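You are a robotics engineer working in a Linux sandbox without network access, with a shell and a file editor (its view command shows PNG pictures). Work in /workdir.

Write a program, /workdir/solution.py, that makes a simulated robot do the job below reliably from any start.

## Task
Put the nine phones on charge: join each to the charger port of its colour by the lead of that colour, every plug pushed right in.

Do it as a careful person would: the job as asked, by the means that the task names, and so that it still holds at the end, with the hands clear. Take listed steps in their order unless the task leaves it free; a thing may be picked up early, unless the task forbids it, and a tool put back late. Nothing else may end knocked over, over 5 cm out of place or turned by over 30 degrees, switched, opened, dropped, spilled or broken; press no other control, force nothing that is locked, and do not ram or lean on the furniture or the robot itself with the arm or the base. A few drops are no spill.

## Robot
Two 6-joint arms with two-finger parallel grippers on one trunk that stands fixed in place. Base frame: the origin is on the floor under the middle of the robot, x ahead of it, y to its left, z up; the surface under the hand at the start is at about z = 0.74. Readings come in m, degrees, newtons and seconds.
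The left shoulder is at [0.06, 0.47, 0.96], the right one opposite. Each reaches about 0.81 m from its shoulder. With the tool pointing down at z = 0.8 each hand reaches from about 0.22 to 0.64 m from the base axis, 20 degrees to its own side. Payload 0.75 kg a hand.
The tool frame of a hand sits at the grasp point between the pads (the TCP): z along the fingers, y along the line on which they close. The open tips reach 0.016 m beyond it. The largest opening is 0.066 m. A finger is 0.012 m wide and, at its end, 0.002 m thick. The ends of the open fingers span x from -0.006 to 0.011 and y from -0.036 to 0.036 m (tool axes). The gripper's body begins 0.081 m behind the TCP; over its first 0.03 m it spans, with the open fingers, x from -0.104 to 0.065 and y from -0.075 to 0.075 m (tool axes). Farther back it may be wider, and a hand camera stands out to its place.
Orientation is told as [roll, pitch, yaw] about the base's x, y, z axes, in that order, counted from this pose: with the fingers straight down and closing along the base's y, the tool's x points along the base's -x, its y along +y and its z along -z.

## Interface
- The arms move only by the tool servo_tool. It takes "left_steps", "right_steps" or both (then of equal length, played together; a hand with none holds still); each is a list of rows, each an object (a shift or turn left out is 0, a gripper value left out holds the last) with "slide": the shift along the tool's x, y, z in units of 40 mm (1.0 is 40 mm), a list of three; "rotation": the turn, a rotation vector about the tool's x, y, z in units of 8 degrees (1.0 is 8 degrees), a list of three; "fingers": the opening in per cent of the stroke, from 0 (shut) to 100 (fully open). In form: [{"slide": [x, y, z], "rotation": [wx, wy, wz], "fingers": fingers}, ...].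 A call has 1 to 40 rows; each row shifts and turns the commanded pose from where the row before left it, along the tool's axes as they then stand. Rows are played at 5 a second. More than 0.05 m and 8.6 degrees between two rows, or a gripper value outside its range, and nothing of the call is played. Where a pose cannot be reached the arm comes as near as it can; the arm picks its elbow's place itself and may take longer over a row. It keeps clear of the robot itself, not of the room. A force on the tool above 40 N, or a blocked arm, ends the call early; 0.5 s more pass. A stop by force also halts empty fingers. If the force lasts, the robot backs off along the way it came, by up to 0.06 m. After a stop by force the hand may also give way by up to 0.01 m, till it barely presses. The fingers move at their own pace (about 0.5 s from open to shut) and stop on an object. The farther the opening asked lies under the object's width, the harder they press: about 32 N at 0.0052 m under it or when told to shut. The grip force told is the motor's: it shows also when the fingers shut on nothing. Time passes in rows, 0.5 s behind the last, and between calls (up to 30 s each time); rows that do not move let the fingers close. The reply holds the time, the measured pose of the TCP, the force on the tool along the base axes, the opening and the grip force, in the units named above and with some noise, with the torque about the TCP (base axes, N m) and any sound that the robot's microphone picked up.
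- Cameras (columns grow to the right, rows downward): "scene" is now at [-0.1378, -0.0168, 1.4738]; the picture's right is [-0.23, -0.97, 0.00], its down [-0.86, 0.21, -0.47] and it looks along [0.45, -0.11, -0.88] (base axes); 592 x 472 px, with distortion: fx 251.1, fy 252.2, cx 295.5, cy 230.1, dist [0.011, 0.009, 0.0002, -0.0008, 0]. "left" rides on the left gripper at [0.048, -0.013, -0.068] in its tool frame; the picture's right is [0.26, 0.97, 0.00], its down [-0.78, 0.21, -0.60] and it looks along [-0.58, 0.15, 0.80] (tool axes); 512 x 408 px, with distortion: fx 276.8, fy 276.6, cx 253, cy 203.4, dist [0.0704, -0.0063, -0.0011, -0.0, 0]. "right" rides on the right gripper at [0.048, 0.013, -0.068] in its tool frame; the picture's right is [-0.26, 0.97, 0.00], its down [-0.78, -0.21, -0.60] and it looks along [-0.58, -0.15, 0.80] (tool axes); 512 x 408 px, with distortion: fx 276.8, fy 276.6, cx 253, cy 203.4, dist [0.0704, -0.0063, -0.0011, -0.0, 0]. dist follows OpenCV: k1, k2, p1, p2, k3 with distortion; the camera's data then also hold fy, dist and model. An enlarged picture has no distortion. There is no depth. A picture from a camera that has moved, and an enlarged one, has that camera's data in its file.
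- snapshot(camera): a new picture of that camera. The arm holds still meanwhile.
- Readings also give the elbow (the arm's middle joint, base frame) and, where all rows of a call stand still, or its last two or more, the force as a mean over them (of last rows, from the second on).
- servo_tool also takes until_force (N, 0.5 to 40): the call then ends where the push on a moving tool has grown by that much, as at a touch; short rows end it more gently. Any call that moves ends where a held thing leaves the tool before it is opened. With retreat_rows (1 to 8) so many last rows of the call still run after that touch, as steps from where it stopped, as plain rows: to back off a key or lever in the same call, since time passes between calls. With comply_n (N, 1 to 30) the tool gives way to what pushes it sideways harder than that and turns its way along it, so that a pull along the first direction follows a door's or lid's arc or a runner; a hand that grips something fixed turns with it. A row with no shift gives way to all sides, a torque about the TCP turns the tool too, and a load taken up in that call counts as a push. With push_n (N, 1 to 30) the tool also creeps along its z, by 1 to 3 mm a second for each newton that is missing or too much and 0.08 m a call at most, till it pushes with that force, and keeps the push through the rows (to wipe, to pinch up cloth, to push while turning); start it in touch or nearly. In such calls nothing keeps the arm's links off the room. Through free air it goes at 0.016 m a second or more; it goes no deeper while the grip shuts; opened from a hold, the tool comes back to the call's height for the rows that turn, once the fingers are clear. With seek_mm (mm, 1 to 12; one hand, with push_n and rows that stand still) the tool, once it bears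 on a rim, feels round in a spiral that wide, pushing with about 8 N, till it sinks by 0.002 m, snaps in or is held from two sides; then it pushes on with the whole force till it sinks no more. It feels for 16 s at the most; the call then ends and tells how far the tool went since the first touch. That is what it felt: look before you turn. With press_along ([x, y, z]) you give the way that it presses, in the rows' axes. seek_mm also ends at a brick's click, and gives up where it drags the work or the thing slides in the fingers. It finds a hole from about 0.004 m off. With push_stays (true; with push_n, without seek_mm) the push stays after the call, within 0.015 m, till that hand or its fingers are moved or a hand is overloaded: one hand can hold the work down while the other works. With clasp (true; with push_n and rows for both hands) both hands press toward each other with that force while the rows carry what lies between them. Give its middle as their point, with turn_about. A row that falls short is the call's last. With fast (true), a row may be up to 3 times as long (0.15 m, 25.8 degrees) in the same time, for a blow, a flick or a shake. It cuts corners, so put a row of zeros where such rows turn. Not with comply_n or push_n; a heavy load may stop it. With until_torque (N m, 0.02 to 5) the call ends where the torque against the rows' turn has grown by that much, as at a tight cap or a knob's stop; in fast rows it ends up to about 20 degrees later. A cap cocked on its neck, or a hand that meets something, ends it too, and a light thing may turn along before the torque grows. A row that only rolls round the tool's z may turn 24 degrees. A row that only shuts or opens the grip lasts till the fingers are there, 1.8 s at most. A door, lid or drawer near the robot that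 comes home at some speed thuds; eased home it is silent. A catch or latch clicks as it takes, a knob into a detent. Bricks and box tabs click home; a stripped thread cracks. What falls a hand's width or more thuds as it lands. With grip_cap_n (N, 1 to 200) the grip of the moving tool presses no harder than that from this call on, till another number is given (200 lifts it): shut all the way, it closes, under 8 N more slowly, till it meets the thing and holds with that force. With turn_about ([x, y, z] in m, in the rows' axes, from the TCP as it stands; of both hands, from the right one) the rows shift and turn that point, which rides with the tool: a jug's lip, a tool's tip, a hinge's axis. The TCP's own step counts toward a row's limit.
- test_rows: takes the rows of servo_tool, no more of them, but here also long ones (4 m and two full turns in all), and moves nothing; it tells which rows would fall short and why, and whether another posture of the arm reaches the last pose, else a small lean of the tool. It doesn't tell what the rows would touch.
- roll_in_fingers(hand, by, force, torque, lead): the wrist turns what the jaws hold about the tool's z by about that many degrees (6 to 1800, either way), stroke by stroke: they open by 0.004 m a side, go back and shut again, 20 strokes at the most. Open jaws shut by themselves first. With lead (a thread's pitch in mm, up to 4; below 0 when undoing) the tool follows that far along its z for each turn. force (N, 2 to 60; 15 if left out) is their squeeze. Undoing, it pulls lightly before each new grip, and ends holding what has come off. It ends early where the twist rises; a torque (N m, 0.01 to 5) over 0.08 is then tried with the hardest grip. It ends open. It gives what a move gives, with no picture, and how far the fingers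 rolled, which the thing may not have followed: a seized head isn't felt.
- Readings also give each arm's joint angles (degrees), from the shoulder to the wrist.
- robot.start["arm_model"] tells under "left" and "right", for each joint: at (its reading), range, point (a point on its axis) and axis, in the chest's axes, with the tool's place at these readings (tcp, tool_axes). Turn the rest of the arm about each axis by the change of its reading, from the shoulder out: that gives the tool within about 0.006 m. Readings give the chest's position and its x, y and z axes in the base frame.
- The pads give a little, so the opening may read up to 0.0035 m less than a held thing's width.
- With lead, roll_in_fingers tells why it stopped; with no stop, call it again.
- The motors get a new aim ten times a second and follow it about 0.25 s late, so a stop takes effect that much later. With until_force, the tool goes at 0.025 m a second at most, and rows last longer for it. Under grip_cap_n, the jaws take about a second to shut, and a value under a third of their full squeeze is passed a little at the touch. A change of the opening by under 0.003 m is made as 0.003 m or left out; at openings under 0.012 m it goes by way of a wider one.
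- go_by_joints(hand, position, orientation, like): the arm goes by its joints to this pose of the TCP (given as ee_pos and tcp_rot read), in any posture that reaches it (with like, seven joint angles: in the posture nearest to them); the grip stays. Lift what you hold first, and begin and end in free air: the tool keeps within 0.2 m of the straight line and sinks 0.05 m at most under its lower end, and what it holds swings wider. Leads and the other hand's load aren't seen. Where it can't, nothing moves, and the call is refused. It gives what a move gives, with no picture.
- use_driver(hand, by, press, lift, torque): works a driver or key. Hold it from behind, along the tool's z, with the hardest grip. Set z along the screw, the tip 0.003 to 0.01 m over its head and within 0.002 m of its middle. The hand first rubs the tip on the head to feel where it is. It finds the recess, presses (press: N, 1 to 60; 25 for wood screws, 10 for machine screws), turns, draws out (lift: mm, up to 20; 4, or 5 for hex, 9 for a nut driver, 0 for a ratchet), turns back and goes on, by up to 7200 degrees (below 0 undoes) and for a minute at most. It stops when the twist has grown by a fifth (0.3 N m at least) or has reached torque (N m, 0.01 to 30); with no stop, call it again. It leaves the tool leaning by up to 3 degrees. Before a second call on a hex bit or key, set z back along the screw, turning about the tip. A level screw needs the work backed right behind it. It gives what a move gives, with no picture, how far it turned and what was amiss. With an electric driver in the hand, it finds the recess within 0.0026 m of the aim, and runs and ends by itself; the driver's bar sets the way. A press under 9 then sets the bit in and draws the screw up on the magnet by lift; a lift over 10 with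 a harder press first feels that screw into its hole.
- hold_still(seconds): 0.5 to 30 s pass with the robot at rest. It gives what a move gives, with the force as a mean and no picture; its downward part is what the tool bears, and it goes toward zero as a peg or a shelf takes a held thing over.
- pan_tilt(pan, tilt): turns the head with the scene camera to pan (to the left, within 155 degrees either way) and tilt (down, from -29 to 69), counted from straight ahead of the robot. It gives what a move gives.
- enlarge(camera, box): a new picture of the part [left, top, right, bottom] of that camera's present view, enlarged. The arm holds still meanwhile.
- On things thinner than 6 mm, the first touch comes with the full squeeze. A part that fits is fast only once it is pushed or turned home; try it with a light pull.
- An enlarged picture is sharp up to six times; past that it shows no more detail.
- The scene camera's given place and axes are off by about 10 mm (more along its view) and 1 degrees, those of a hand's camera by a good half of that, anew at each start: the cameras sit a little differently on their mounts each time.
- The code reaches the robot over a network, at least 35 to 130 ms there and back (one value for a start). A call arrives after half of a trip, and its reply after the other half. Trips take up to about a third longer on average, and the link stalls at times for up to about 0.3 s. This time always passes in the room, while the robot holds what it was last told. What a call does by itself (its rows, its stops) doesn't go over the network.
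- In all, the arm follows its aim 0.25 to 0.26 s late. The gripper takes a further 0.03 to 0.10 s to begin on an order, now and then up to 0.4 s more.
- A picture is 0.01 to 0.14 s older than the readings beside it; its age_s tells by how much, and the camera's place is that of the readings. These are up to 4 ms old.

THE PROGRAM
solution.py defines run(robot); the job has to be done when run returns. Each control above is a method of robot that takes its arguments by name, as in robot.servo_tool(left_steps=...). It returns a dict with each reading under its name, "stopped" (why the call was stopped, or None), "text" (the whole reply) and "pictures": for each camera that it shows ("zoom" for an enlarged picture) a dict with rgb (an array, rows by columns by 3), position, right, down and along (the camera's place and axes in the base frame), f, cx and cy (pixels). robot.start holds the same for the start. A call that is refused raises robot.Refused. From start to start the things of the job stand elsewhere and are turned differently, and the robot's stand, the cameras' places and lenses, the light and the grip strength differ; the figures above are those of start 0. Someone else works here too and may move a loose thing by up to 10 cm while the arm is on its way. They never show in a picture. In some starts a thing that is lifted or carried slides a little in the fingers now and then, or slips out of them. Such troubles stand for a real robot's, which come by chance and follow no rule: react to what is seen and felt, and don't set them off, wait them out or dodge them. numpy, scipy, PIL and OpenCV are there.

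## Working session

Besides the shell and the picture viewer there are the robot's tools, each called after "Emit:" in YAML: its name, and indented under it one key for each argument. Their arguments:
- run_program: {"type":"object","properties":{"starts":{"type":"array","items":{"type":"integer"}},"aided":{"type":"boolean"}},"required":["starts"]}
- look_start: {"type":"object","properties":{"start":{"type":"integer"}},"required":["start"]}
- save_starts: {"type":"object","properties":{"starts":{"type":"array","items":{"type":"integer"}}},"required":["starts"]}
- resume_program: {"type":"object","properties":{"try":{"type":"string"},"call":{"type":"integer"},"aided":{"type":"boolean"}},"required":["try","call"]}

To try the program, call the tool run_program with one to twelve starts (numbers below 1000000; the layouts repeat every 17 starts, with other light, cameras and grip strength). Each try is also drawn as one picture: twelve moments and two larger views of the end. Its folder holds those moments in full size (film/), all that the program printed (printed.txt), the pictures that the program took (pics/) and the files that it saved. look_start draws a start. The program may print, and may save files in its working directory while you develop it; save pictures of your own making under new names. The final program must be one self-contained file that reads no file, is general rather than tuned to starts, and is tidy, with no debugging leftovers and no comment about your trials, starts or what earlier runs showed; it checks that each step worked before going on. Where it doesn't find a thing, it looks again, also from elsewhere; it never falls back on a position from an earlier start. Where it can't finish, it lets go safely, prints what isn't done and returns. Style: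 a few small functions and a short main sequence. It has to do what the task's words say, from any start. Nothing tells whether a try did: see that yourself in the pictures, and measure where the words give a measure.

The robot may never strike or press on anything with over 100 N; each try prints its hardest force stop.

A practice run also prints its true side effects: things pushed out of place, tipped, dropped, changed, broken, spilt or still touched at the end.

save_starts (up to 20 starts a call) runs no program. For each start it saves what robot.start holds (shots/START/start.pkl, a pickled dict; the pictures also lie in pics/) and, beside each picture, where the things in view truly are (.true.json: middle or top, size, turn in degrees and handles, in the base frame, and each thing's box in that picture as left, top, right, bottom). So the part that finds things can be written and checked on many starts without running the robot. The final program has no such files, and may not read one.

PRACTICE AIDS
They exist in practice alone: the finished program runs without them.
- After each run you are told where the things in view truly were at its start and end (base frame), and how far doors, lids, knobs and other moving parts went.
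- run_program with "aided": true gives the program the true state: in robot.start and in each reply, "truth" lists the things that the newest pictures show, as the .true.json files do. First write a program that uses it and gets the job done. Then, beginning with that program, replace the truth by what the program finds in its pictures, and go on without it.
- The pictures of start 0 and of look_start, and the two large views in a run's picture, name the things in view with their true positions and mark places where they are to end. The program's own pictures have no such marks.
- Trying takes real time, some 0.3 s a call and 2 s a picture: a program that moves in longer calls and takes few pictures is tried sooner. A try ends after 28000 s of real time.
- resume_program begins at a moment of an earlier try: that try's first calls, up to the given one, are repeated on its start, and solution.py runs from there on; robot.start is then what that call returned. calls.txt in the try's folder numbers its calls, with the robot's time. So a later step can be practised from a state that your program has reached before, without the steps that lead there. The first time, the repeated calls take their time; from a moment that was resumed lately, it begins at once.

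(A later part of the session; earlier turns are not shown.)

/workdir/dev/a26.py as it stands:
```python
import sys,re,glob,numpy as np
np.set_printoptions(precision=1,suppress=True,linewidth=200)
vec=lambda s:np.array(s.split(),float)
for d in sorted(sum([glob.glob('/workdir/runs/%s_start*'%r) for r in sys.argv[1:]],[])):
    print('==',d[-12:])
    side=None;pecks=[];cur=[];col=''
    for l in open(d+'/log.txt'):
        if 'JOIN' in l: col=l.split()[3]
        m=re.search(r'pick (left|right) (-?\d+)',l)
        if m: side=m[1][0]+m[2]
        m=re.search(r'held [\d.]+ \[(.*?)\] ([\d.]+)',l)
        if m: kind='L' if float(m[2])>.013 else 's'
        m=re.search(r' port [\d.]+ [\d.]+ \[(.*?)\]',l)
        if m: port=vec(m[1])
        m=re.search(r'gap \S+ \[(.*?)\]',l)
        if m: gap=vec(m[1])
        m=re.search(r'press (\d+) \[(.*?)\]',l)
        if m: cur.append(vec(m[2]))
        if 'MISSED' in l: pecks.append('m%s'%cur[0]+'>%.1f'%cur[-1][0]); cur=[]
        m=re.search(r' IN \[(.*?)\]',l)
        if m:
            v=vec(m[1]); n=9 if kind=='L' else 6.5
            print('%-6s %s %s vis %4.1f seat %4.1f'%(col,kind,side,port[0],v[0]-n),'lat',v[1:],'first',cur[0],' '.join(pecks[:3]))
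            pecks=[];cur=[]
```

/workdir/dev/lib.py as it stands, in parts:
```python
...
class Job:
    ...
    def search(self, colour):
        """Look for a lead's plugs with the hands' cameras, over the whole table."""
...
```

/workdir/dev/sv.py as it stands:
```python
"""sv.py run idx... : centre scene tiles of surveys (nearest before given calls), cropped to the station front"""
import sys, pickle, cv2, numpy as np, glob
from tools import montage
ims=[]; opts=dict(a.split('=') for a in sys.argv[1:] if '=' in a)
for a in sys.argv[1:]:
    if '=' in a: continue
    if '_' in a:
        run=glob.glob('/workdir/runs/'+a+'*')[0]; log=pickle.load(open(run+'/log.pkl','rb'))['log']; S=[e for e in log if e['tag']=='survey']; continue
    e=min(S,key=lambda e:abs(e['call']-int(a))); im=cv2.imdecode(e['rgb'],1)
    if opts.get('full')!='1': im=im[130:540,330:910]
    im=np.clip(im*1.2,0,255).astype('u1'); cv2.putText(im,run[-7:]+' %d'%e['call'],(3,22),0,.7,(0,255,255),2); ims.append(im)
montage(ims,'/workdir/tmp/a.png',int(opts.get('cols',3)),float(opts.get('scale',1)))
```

```bash
cd /workdir; python dev/a26.py 029 | cut -c1-170; sed -n '/=== JOIN pink/,$p' runs/029_start68/log.txt | cut -c1-130 | sed -n 20,110p
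```

```text
== /029_start68
red    L l30 vis -1.1 seat -0.7 lat [0.2 0. ] first [-0.1 -1.  -0.3] 
red    s l30 vis -0.7 seat -1.8 lat [-0.1  1.2] first [-1.4 -1.8  0.3] m[-1.7 -2.6 -1.1]>-1.5
blue   L l30 vis -1.5 seat -1.0 lat [ 0.2 -0.3] first [-0.4 -0.7 -1.5] 
blue   s l30 vis -1.5 seat -2.8 lat [-0.3  2.9] first [-2.4 -1.9  0.5] m[-2.2 -3.4 -0.6]>-2.0 m[-2.  -3.4 -0.6]>-2.0 m[-1.9 -2.4  0.4]>-1.4
green  L r20 vis -0.8 seat -0.7 lat [-0.2 -0. ] first [ 1.1  0.9 -0.2] 
green  s r30 vis -0.9 seat -2.0 lat [0.6 2.2] first [-1.3  2.6 -0.5] 
pink   L r30 vis -1.6 seat -1.2 lat [0.1 0.6] first [-0.6  1.9  0.2] 
== /029_start73
red    L l30 vis -0.9 seat -0.9 lat [0.3 0.1] first [-0.2 -0.9  0.1] m[-0.9 -3.  -0.7]>-0.8 m[-0.8 -2.3  0.1]>-0.7
red    s l30 vis -0.5 seat -1.8 lat [0.6 1.2] first [-1.8 -2.   0.4] m[-1.8 -3.2 -0.7]>-1.8 m[-1.8 -2.9 -0.6]>-1.6 m[-1.6 -2.9 -0.7]>-1.4
blue   L l30 vis -1.4 seat -0.7 lat [-0.1 -0.1] first [-0.3 -1.4 -0.4] 
blue   s l30 vis -1.2 seat -2.9 lat [-0.7  1.4] first [-2.6 -2.5  0.5] 
yellow L r25 vis -0.6 seat -0.6 lat [0.2 0.8] first [0.3 1.5 0.8] 
yellow s l30 vis -1.0 seat -2.9 lat [-0.8  0.8] first [-2.9 -2.4  0.3] m[-3.1 -3.5 -1.2]>-3.1 m[-2.9 -5.  -1.1]>-2.9
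green  L r25 vis -0.3 seat -0.5 lat [0.2 1.1] first [0.8 0.8 1. ] m[-0.6  0.7 -1.1]>-0.5
green  s r30 vis -0.1 seat -4.8 lat [1.5 2.4] first [-3.7  2.   2.2] m[-1.6  2.7  0.7]>-1.1 m[-1.8  3.6 -0.8]>-1.8 m[-1.6  2.5  0.9]>-1.2
== /029_start74
red    L l10 vis -0.4 seat -0.9 lat [0.1 1.1] first [-0.3 -0.5 -0. ] 
red    s l25 vis -1.0 seat -2.5 lat [-0.8  1.5] first [-1.7 -2.2  0.6] m[-2.8 -2.2 -3.4]>-2.8
blue   L l30 vis -1.7 seat  1.0 lat [-0.   1.7] first [ 1.1 -0.8 -0.1] 
blue   s l25 vis -1.2 seat -1.6 lat [-1.3  0.7] first [-1.6 -2.2  0.7] m[-2.  -2.5 -1.8]>-2.4
yellow L l30 vis -1.4 seat -1.1 lat [0.1 1. ] first [ 0.3 -1.1  0.7] 
green  L l30 vis -2.6 seat -1.4 lat [-0.3  1.1] first [-1.1 -1.9  0.8] m[-3.1 -1.6 -2.4]>-3.0 m[-3.2 -2.8 -2.6]>-3.2 m[-3.1 -2.  -2.2]>-3.0
pink   L r30 vis -0.5 seat -0.7 lat [0.1 0.8] first [0.1 1.5 1. ] m[-3.4 -3.1 -1.9]>-3.4 m[-3.5 -4.3 -2.1]>-3.5 m[-3.4 -4.5 -1.4]>-3.4
pink   s l30 vis -1.0 seat -4.4 lat [-0.5  3.1] first [-3.4 -1.8  1.9] m[-3.8 -3.5 -2.7]>-3.8 m[-3.9 -5.5 -2.3]>-3.9 m[-3.7 -3.6 -0. ]>-3.7
orange L r35 vis -1.5 seat -0.4 lat [-0.   0.6] first [1.1 0.7 0.4] 
orange s r35 vis -1.4 seat -3.0 lat [-0.   2.5] first [-1.2  1.1  1. ] m[-2.7  3.  -1.8]>-2.7 m[-2.2  4.7 -0.2]>-2.2 m[-2.4  2.9 -2.2]>-2.4
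teal   L r20 vis -1.6 seat -0.5 lat [-0.1  1.4] first [0.2 0.9 0.3] 
teal   s r30 vis -1.2 seat -2.2 lat [0.1 1.4] first [-2.1  2.   1. ] m[-2.1  2.7  0.5]>-1.8 m[-2.2  2.3 -1.3]>-2.0
== /029_start75
red    L l20 vis -1.1 seat -1.1 lat [ 0.  -0.6] first [ 0.8 -0.5 -0.4] 
red    s l30 vis -1.3 seat -1.8 lat [-1.   1.8] first [-0.7 -1.6  0.3] m[-1.2 -2.   0.1]>-0.9 m[-1.8 -3.3 -1.1]>-1.7
blue   L l30 vis -1.1 seat -1.1 lat [-0.  -0.6] first [ 0.3 -0.6 -0.8] 
blue   s l30 vis -1.3 seat -2.5 lat [-0.8  0.7] first [-2.2 -2.6  0.7] m[-2.8 -2.7 -0.1]>-2.6
yellow L l25 vis -0.9 seat -1.9 lat [-0.  0.] first [-1.  -1.3 -0.5] 
yellow s l30 vis -1.3 seat -2.9 lat [-1.1  1.1] first [-2.5 -2.9  0.2] m[-2.9 -2.8  0.1]>-2.8
green  L r30 vis -0.4 seat -0.5 lat [0.4 0.6] first [0.8 1.2 1. ] 
green  s l35 vis -0.5 seat -3.0 lat [0.1 0.5] first [-1.6 -1.8  0.2] m[-3.1 -3.8  0.2]>-3.1 m[-2.4 -2.3  0.3]>-2.1
pink   L r10 vis -1.3 seat -1.5 lat [0.8 1.3] first [-0.2  1.5  1.1] m[-0.9  2.   1.7]>-0.7
pink   s r30 vis -1.1 seat -2.7 lat [1.5 2.1] first [-1.9  2.3  2.1] m[-2.9  1.9 -1.4]>-2.8
orange L r30 vis -1.7 seat -0.9 lat [0.3 0.3] first [0.1 1.4 0.2] 
556   TEXT 543.1 heard: snap
556    press 21 [7.92 0.62 0.52] [-20.8, -7.0, -2.0] 1
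557    IN [7.82 0.08 0.63]
560    fit 0.98 [-0.99 -0.16  0.02 -0.66  0.36 -0.89]
564 locate pink {'small': (array([ -74.17, -136.03]), -54)}
567    fit 0.96 [-2.62  1.5   2.13 -1.    0.57  0.81]
567    spot 0.79 [-4.3   3.02  2.13]
567   pick right 30 [ -78.47 -133.03  -15.6 ] [ -0.66   1.   -52.98]
569    fit 0.96 [ 0.11 -0.08 -1.11  0.03  0.15  0.01]
573    at grip [-0.35  0.49  0.5  -0.17  0.06 -0.02] [-1.1, -0.9, 3.9]
578    held 0.92 [ 1.72  0.01  0.72  0.12 -1.13 -0.6 ] 0.0109
580    port 0.99 0.87 [-0.47  0.31  0.53 -0.19  0.    0.  ] nose [-21.05   4.71  -3.42]
582    port 0.98 0.86 [-1.13  0.32  0.23 -0.14  0.04  0.01] nose [-8.69  1.7  -1.5 ]
586      gap 3 [-3.16 -0.02 -1.32]
587      gap 0.5 [-3.29  1.42 -1.72]
588      gap -1.5 [-3.31  2.25 -2.37]
589      gap -1.5 [-3.21  2.25 -2.47]
590      gap -1.5 [-3.39  3.73 -0.77]
591    press 5 [-3.28  4.06 -1.08] [-4.6, 2.2, 1.8] 0
592 MISSED (0, 0)
594      gap 3 [-3.06 -0.04 -0.42]
595      gap 0.5 [-3.09  1.29 -1.82]
596      gap -1.5 [-3.3   2.08 -2.57]
597      gap -1.5 [-3.42  2.25 -2.51]
598      gap -1.5 [-3.42  2.59 -2.21]
599    press 5 [-2.89  2.65 -1.67] [-6.4, -0.7, 1.3] 0
600    press 9 [-2.8   2.79 -1.87] [-14.5, -5.3, 0.9] 0
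601    press 13 [-2.7   2.89 -1.97] [-16.4, -4.3, 1.5] 0
602 MISSED (0, 0)
604      gap 3 [-2.94  1.01  0.53]
605      gap 0.5 [-2.44  1.98  0.68]
606      gap -1.5 [-2.36  2.05  0.59]
607      gap -1.5 [-2.36  2.1   0.59]
608      gap -1.5 [-2.34  2.07  0.54]
609    press 5 [-2.25  2.22  0.44] [-12.6, -6.8, 4.8] 0
610    press 9 [-2.25  2.31  0.44] [-10.9, 0.6, 4.1] 0
611    press 13 [-2.03  2.28  0.48] [-16.4, -3.5, 2.7] 0
612 MISSED (0, 0)
614      gap 3 [-3.18  0.5   0.52]
615      gap 0.5 [-2.19  2.    0.47]
616      gap -1.5 [-2.21  2.03  0.38]
617      gap -1.5 [-2.2   2.12  0.38]
618      gap -1.5 [-2.11  2.16  0.28]
619    press 5 [-2.12  2.25  0.23] [-13.8, -6.7, 6.1] 0
620    press 9 [-2.02  2.3   0.23] [-22.7, -12.1, 4.1] 0
621    press 13 [-2.03  2.33  0.28] [-24.6, -11.7, 4.2] 0
622 MISSED (0, -1)
626    held 0.88 [-0.3  -0.    0.86 -0.08 -3.05 -0.23] 0.0109
628    port 0.95 0.83 [-0.71  0.77  0.33 -0.17  0.02  0.01] nose [-22.11   5.86  -3.17]
630    port 0.76 1.0 [-1.   -0.12  0.2  -0.08  0.04  0.  ] nose [-9.04  0.47 -1.48]
634      gap 3 [-4.02  0.76 -0.99]
635      gap 0.5 [-4.02  1.6  -1.59]
636      gap -1.5 [-4.06  3.   -2.63]
637      gap -1.5 [-4.07  3.19 -2.28]
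638      gap -1.5 [-4.16  3.04 -2.29]
639    press 5 [-4.05  2.66 -2.19] [-8.6, -1.8, -0.1] 0
640    press 9 [-3.96  2.89 -2.29] [-14.0, -4.5, 0.7] 0
641 MISSED (0, 0)
643      gap 3 [-4.    2.   -0.54]
644      gap 0.5 [-4.04  3.35 -1.64]
645      gap -1.5 [-3.99  4.22 -2.93]
646      gap -1.5 [-4.06  4.3  -3.03]
647      gap -1.5 [-4.16  4.28 -2.83]
648    press 5 [-3.98  4.51 -2.89] [-6.7, 0.7, 2.3] 0
649 MISSED (1.3, 0)
651      gap 3 [-4.15 -1.69 -1.53]
652      gap 0.5 [-3.78 -0.08 -2.11]
653      gap -1.5 [-4.01  1.45 -1.97]
654      gap -1.5 [-3.99  1.56 -1.72]
655      gap -1.5 [-3.89  1.75 -1.52]
656    press 5 [-3.87  2.28 -1.73] [-5.1, 4.0, 3.0] 0
657 MISSED (-1.3, 0)
659      gap 3 [-3.77  1.02  1.32]
660      gap 0.5 [-3.17  2.19  1.31]
661      gap -1.5 [-3.09  2.27  1.22]
662      gap -1.5 [-3.09  2.27  1.22]
663      gap -1.5 [-3.1   2.21  1.17]
664    press 5 [-3.    2.35  1.17] [-16.8, -11.8, 3.8] 0
665    press 9 [-3.01  2.43  1.13] [-20.0, -10.5, 2.9] 0
666    press 13 [-2.81  2.38  1.13] [-21.8, -10.5, 1.7] 0
667 MISSED (0, 1.2)
671    held 0.98 [ 0.03 -0.03  0.5  -0.06 -2.69  0.1 ] 0.0109
673    port 0.9 0.88 [-0.84  0.06 -0.02 -0.11  0.04  0.01] nose [-22.05   6.84  -3.38]
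675    port 0.99 0.86 [-1.14  0.5   0.86 -0.1   0.05  0.01] nose [-9.66  1.61 -2.27]
679      gap 3 [-4.49  0.24 -1.49]
680      gap 0.5 [-4.43  1.4  -2.09]
681      gap -1.5 [-4.38  2.53 -3.24]
682      gap -1.5 [-4.49  3.11 -2.58]
683      gap -1.5 [-4.49  3.31 -2.28]
684    press 5 [-4.37  3.95 -2.5 ] [-2.6, 5.5, 3.2] 0
685 MISSED (0, 0)
```

```bash
cd /workdir/dev; cat > a35.py <<'EOF'
import sys,re,glob,numpy as np
np.set_printoptions(precision=2,suppress=True,linewidth=200)
vec=lambda s:np.array(s.split(),float)
R=[]
for d in sorted(sum([glob.glob('/workdir/runs/%s_start*'%r) for r in sys.argv[1:]],[])):
    cur=[];pend=[]
    for l in open(d+'/log.txt'):
        m=re.search(r'pick (left|right) (-?\d+)',l)
        if m: sign=1 if m[1]=='left' else -1
        m=re.search(r'held [\d.]+ \[(.*?)\] ([\d.]+)',l)
        if m: large=float(m[2])>.013; n=0
        m=re.search(r'gap (\S+) \[(.*?)\]',l)
        if m: gap=vec(m[2]); target=-float(m[1])
        m=re.search(r'press (\d+) \[(.*?)\]',l)
        if m: cur.append(vec(m[2]))
        m=re.search(r' IN \[(.*?)\]',l)
        if m or 'MISSED' in l:
            contact=vec(m[1])[0]-(9 if large else 6.5) if m else cur[0][0]
            if n<3 and abs(contact)<7 and (m or '(0, 0)' in l): R.append([large,target-contact,bool(m),sign*gap[1],gap[2],sign*cur[0][1],cur[0][2]])
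            cur=[]; n+=1
R=np.array(R)
for large in (1,0):
    print('large' if large else 'small','overshoot, n, ok, touch y z, first y z, sd')
    for lo,hi in ((-9,-2),(-2,-1),(-1,-.4),(-.4,.2),(.2,1),(1,2.5),(2.5,3.5),(3.5,9)):
        S=R[(R[:,0]==large)&(R[:,1]>=lo)&(R[:,1]<hi)]
        if len(S): print('  ',lo,hi,len(S),S[:,2:].mean(0),S[:,3:].std(0))
EOF
python a35.py 024 028 029
```

```text
large overshoot, n, ok, touch y z, first y z, sd
   -9 -2 22 [ 0.23 -0.26 -0.09  0.73  0.73] [0.54 0.95 1.56 1.29]
   -2 -1 19 [ 0.68 -0.39 -0.24 -0.13 -0.17] [0.79 1.33 1.14 1.24]
   -1 -0.4 19 [ 0.68 -0.06  0.2  -0.01  0.13] [1.21 1.36 1.37 1.5 ]
   -0.4 0.2 16 [ 0.94 -0.14 -0.04  0.39 -0.25] [0.46 0.96 0.88 0.88]
   0.2 1 12 [ 0.92 -0.47 -0.49 -0.28 -0.31] [0.69 1.51 0.84 0.8 ]
   1 2.5 16 [ 0.75 -1.32  0.05 -1.3   0.25] [0.73 0.71 0.65 0.7 ]
   2.5 3.5 8 [ 1.   -1.2  -0.2  -1.2  -0.03] [0.83 1.07 0.51 0.84]
small overshoot, n, ok, touch y z, first y z, sd
   -9 -2 6 [ 0.67 -0.02 -0.42  0.45 -0.01] [0.92 1.41 0.59 1.1 ]
   -2 -1 16 [ 0.69 -0.41 -0.26 -0.09  0.  ] [0.5  0.66 0.9  0.55]
   -1 -0.4 30 [ 0.67 -0.65 -0.29 -0.35 -0.17] [0.57 0.49 0.81 0.54]
   -0.4 0.2 16 [ 0.56 -0.9  -0.12 -0.88 -0.16] [0.59 0.56 0.67 0.55]
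   0.2 1 9 [ 0.67 -1.07  0.06 -1.2  -0.06] [0.64 0.66 0.59 0.67]
   1 2.5 6 [ 0.5  -1.8   0.75 -1.94  0.61] [1.27 1.94 1.3  1.99]
   2.5 3.5 15 [ 0.33 -2.46 -0.09 -2.54 -0.12] [0.59 0.67 0.56 0.67]
   3.5 9 89 [ 0.12 -3.2  -1.26 -3.4  -1.52] [1.13 1.57 1.18 1.71]
```

```bash
cd /workdir; sed -n '/^6[0-9] /,/^13[0-9] /p' runs/029_start68/log.txt | cut -c1-170 | head -50; cd dev; python show2.py 029_start68 70-92 fits=1 scale=.6 cols=5
```

```text
60    at grip [-0.66  0.24  0.32 -0.01  0.01  0.33] [0.2, 1.4, 2.8]
73 locate white {'large': (array([ 186.89, -468.86]), 6), 'small': (array([ 168.6 , -573.96]), -30)}
76 locate yellow {'large': (array([-82.05, 392.  ]), 0), 'small': (array([-86.07, 349.  ]), 0)}
76 relay yellow True 13.8 large [-0.06  0.04]
79 TROUBLE the yellow large plug is not where it was
89 locate yellow {'large': (array([-82.05, 392.  ]), 0), 'small': (array([-86.07, 349.  ]), 0)}
89 relay yellow True 15.9 large [-0.06  0.04]
92 TROUBLE the yellow large plug is not where it was
102 locate yellow {'large': (array([-82.05, 392.  ]), 0), 'small': (array([-86.07, 349.  ]), 0)}
102 relay yellow True 16.4 small [-0.09  0.03]
105 TROUBLE the yellow small plug is not where it was
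115 locate yellow {'large': (array([-82.05, 392.  ]), 0), 'small': (array([-86.07, 349.  ]), 0)}
115 relay yellow True 18.7 large [-0.06  0.04]
118 TROUBLE the yellow large plug is not where it was
128 locate yellow {'large': (array([-82.05, 392.  ]), 0), 'small': (array([-86.07, 349.  ]), 0)}
128 relay yellow True 18.7 small [-0.09  0.03]
131 TROUBLE the yellow small plug is not where it was
```

View /workdir/tmp/a.png

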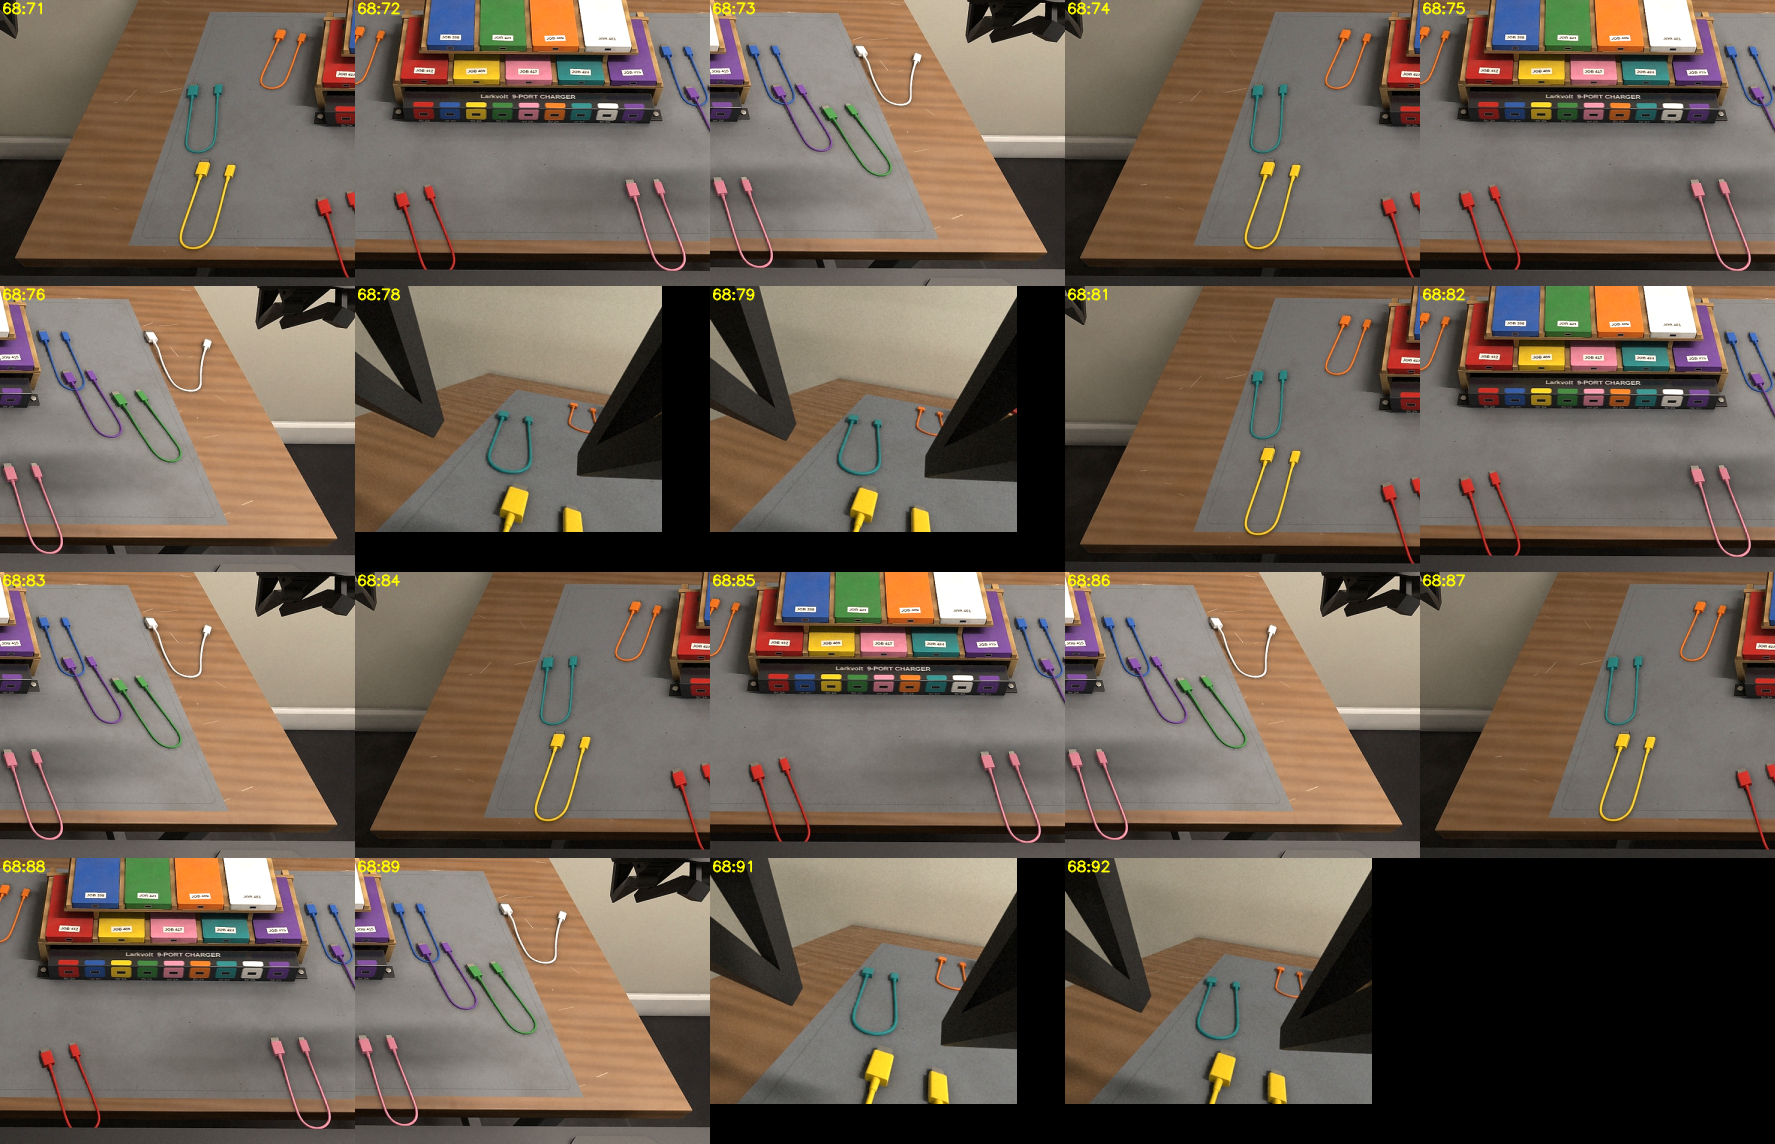

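```bash
cd /workdir/dev; cat > a36.py <<'EOF'
import sys,re,glob,numpy as np,cv2
np.set_printoptions(precision=2,suppress=True,linewidth=200)
vec=lambda s:np.array(s.split(),float)
R=[]
for d in sorted(sum([glob.glob('/workdir/runs/%s_start*'%r) for r in sys.argv[1:]],[])):
    cur=[];pend=[]
    for l in open(d+'/log.txt'):
        m=re.search(r'pick (left|right) (-?\d+)',l)
        if m: sign=1 if m[1]=='left' else -1
        m=re.search(r'held [\d.]+ \[(.*?)\] ([\d.]+)',l)
        if m: large=float(m[2])>.013; n=0
        m=re.search(r'gap (\S+) \[(.*?)\]',l)
        if m: gap=vec(m[2]); target=-float(m[1])
        m=re.search(r'press (\d+) \[(.*?)\]',l)
        if m: cur.append(vec(m[2]))
        m=re.search(r' IN \[(.*?)\]',l)
        if m or 'MISSED' in l:
            contact=vec(m[1])[0]-(9 if large else 6.5) if m else cur[0][0]
            p=cur[0]
            if abs(contact)<7: R.append([large,target-contact,bool(m),sign*p[1]-.13*contact,p[2]+.33*contact,sign,contact])
            cur=[]; n+=1
R=np.array(R)
im=np.full((640,1280,3),255,np.uint8)
for k,large in enumerate((1,0)):
    o=np.array([320+640*k,320])
    for g in range(-4,5):
        cv2.line(im,(o[0]+g*70,20),(o[0]+g*70,620),(0,0,0) if g==0 else (220,220,220),1); cv2.line(im,(o[0]-300,320+g*70),(o[0]+300,320+g*70),(0,0,0) if g==0 else (220,220,220),1)
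    for r in R[R[:,0]==large]:
        if max(abs(r[3]),abs(r[4]))<4.4: cv2.circle(im,(int(o[0]+r[3]*70),int(320-r[4]*70)),5,(0,160,0) if r[2] else (0,0,255),-1 if r[1]<1 else 1,cv2.LINE_AA)
    S=R[(R[:,0]==large)&(R[:,2]==1)&(R[:,1]<1)]; print(large,S[:,3:5].mean(0),S[:,3:5].std(0))
cv2.imwrite('/workdir/tmp/a.png',im)
EOF
python a36.py 024 028 029
```

```text
1 [0.02 0.41] [0.78 0.79]
0 [-0.53  0.44] [0.55 0.55]
```

View /workdir/tmp/a.png

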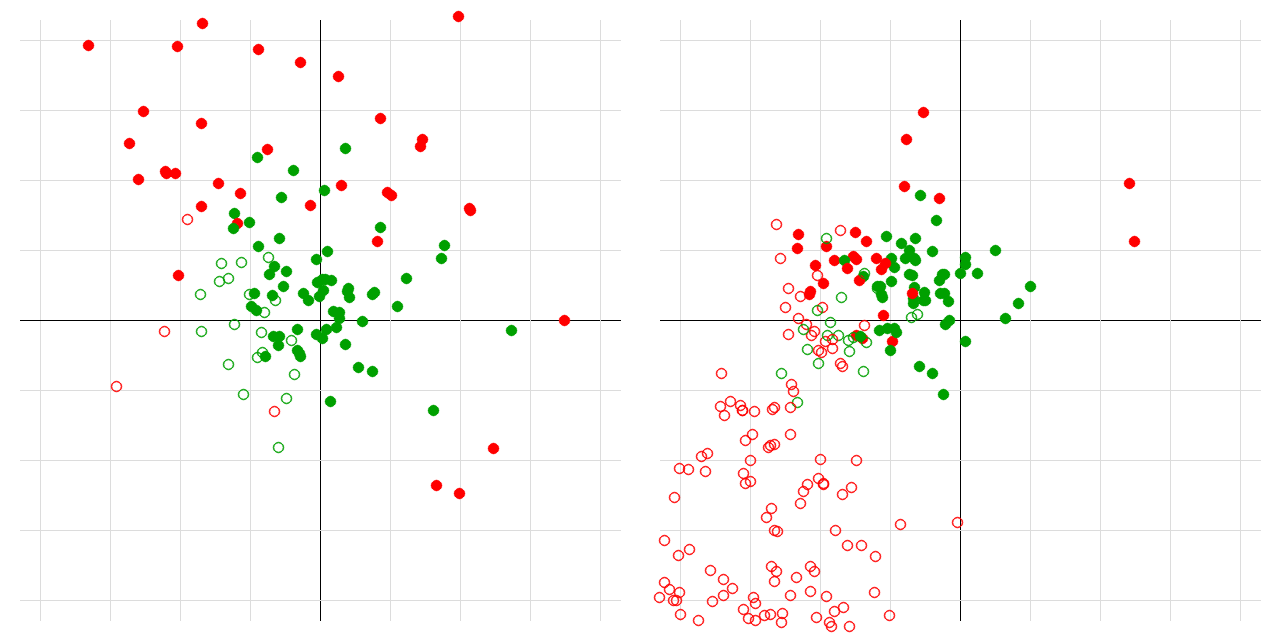

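```bash
cd /workdir; grep -E "locate teal|relay teal|pick|TROUB" runs/029_start73/log.txt | sed -n 1,40p | cut -c1-160; sed -n '/^39[0-9] /,/^43[0-9] /p' runs/029_start75/log.txt | cut -c1-200;  sed -n '/^183[0-9] /,$p' runs/029_start74/log.txt | cut -c1-300; sed -n '/^1190 /,/^1202 /p' runs/029_start74/log.txt | cut -c1-200; cd dev; python sv.py 029_start73 190 214 1016 029_start75 395 412 full=1 cols=2 scale=.7
```

```text
58   pick right 30 [-49.79  80.83 -19.05] [-0.81  0.74 -3.46]
81   pick left 10 [-86.05 424.45 -17.4 ] [ -0.05   0.23 -28.8 ]
103   pick right 25 [-87.88  58.43 -20.65] [ -0.5    1.63 -13.99]
129   pick left 30 [174.77 309.46 -18.37] [ 0.11  0.11 23.64]
149   pick right 10 [-54.88  44.87 -21.85] [-0.83  3.72  3.49]
174 locate teal {'large': (array([ 82.71, 470.28]), 12), 'small': (array([ 89.71, 428.06]), 12)}
174 relay teal True 12.7 large [-0.06  0.04]
177   pick left 25 [ 80.43 465.02 -17.9 ] [-0.03 -0.41 13.2 ]
194 locate teal {'large': (array([-62.29,  44.72]), -12), 'small': (array([-65.13,  -0.04]), -6)}
194 relay teal True 9.4 large [ 0.18 -0.28]
197   pick right 30 [-58.48  44.22 -20.21] [-0.58  3.9  -9.19]
214 locate teal {'large': (array([ 180.95, -293.  ]), 0), 'small': (array([ 150.6 , -379.96]), -30)}
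223   pick left 30 [-109.06  196.49  -18.34] [ 0.36 -0.21 23.42]
285   pick left 30 [-67.37  41.54 -18.92] [ -0.   -0.3 -47.4]
385   pick right 20 [  20.52 -251.11  -19.23] [-0.44 -0.46  6.81]
405   pick left 30 [-63.76  43.7  -19.  ] [ 0.47  3.08 -4.99]
446   pick left 30 [-61.42   0.2  -19.85] [ -0.09  -0.67 -45.41]
487   pick right 25 [ 119.59 -496.73  -18.  ] [ 0.49  8.25 -9.68]
529   pick left 30 [-67.37 -40.01 -19.34] [  0.08  -0.36 -44.52]
587   pick right 25 [ 143.4  -274.25  -16.41] [-0.36 -0.21 11.98]
636   pick right 30 [-53.78 -71.48 -15.99] [ -0.51   0.15 -37.56]
748 TROUBLE a pose is out of the right arm's reach
761   pick right 30 [-23.81 -43.07  -9.53] [ -0.66  -0.16 -20.35]
867 TROUBLE a pose is out of the right arm's reach
880   pick right 30 [-37.78 -31.23 -13.08] [ 2.37  0.93 -3.06]
1016 locate teal {'small': (array([ -7.17, -48.03]), -54)}
1016 TROUBLE no hand can take the teal lead
1022 locate teal {'small': (array([ -7.17, -48.03]), -54)}
1022 TROUBLE no hand can take the teal lead
1028 locate teal {'small': (array([ -7.17, -48.03]), -54)}
1028 TROUBLE no hand can take the teal lead
1034 locate teal {'small': (array([ -7.17, -48.03]), -54)}
1034 TROUBLE no hand can take the teal lead
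1040 locate teal {'small': (array([ -7.17, -48.03]), -54)}
1040 TROUBLE no hand can take the teal lead
1049   pick right 30 [ -88.28 -254.96  -12.12] [ -0.63   1.07 -39.05]
1070 locate teal {'small': (array([ -7.17, -48.03]), -54)}
1070 TROUBLE no hand can take the teal lead
1076 locate teal {'small': (array([ -7.17, -48.03]), -54)}
1076 TROUBLE no hand can take the teal lead
392 locate yellow {'large': (array([ 75.71, 437.28]), 12), 'small': (array([ 80.71, 395.06]), 12)}
395    fit 1.0 [ 0.06 -0.45  0.16  0.11 -0.22 -1.34]
395    spot 0.9 [-8.87 -5.3   0.16]
395   pick left 30 [ 66.9  431.87 -16.83] [ 0.13 -0.21 11.31]
397    fit 1.0 [-0.45 -0.09  0.14  0.06  0.51  0.16]
401    at grip [ 0.44 -1.54  0.15  0.45 -0.25 -0.4 ] [-7.2, -0.1, 3.1]
404   TEXT 487.7 stopped in row 8 (left hand): the held thing left the tool; the commanded pose is now the measured one
404 STOPPED stopped in row 8 (left hand): the held thing left the tool; the commanded pose is now the measured one
405 TROUBLE the left arm was stopped
408 === JOIN yellow 492.7 374.3
414 locate yellow {'large': (array([ 91.71, 439.72]), -12), 'small': (array([ 85.71, 394.94]), -12)}
417    fit 1.0 [-0.64 -0.49  0.31 -0.22 -0.1  -3.52]
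417    spot 0.87 [-9.48 -7.17  0.31]
417   pick left 25 [ 82.31 432.45 -16.68] [-0.22 -0.09 -8.87]
419    fit 1.0 [-0.25  0.52 -0.19  0.07  0.13  0.03]
421    at grip [ 1.24  0.09  0.13 -0.11  0.06  0.17] [-3.3, 1.2, 5.7]
429    held 1.0 [ 0.21  0.    1.96 -0.23 -0.87 -0.45] 0.015
431    port 1.0 0.93 [-1.36 -0.56  0.43  0.2   0.01  0.  ] nose [-23.04  -6.66  -3.58]
1830    fit 0.97 [-1.09  0.23  0.22  0.04 -0.68 -0.13]
1830 === JOIN white 1631.0 1874.3
1837 locate purple {'large': (array([ -15.05, -255.  ]), 0), 'small': (array([ -22.56, -277.07]), -18)}
1837 relay purple True 1.4 large [ 0.12 -0.28]
1840    fit 1.0 [-0.76  0.64  0.69 -0.03 -0.14 -0.5 ]
1840    spot 0.9 [-4.76  1.69  0.69]
1840   pick right 25 [ -19.82 -253.33  -16.3 ] [-0.03 -0.14 -0.23]
1842    fit 1.0 [ 0.15 -0.33  0.54 -0.02  0.41 -0.03]
1846    at grip [-2.42 -2.07  1.18 -0.02 -0.1   0.27] [0.3, -0.2, 5.6]
1849   TEXT 1894.0 stopped in row 6 (right hand): the held thing left the tool; the commanded pose is now the measured one
1849 STOPPED stopped in row 6 (right hand): the held thing left the tool; the commanded pose is now the measured one
1850 TROUBLE the right arm was stopped
1850 ABORTED
1850 real 3471 cpu 87
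1190    press 13 [-0.23 -1.45 -1.57] [-23.9, 11.9, 0.0] 0
1191    press 17 [-0.14 -1.63 -1.8 ] [-29.6, 13.0, -0.6] 0
1192    press 21 [ 0.16 -1.68 -1.8 ] [-22.4, 5.0, 1.5] 0
1193    press 25 [ 1.41 -1.71 -1.31] [-27.6, 5.4, 0.2] 0
1194   TEXT 1234.9 heard: snap | stopped in row 2 (left hand): the force on the tool passed its limit at 40 N (the readings are from after the stop); the commanded pose is now the measured one
1194 STOPPED stopped in row 2 (left hand): the force on the tool passed its limit at 40 N (the readings are from after the stop); the commanded pose is now the measured one
1195 TROUBLE the left arm was stopped
1197   TEXT 1238.8 heard: pop
1202 === JOIN green 1248.4 1129.9
```

```bash
cd /workdir && wc -l src/*.py
```

```text
   83 src/a_geom.py
  229 src/b_arm.py
   72 src/c_model.py
  347 src/d_vision.py
   45 src/dbg.py
  100 src/e_hand.py
  316 src/f_work.py
   72 src/g_scene.py
  287 src/h_job.py
 1551 total
```

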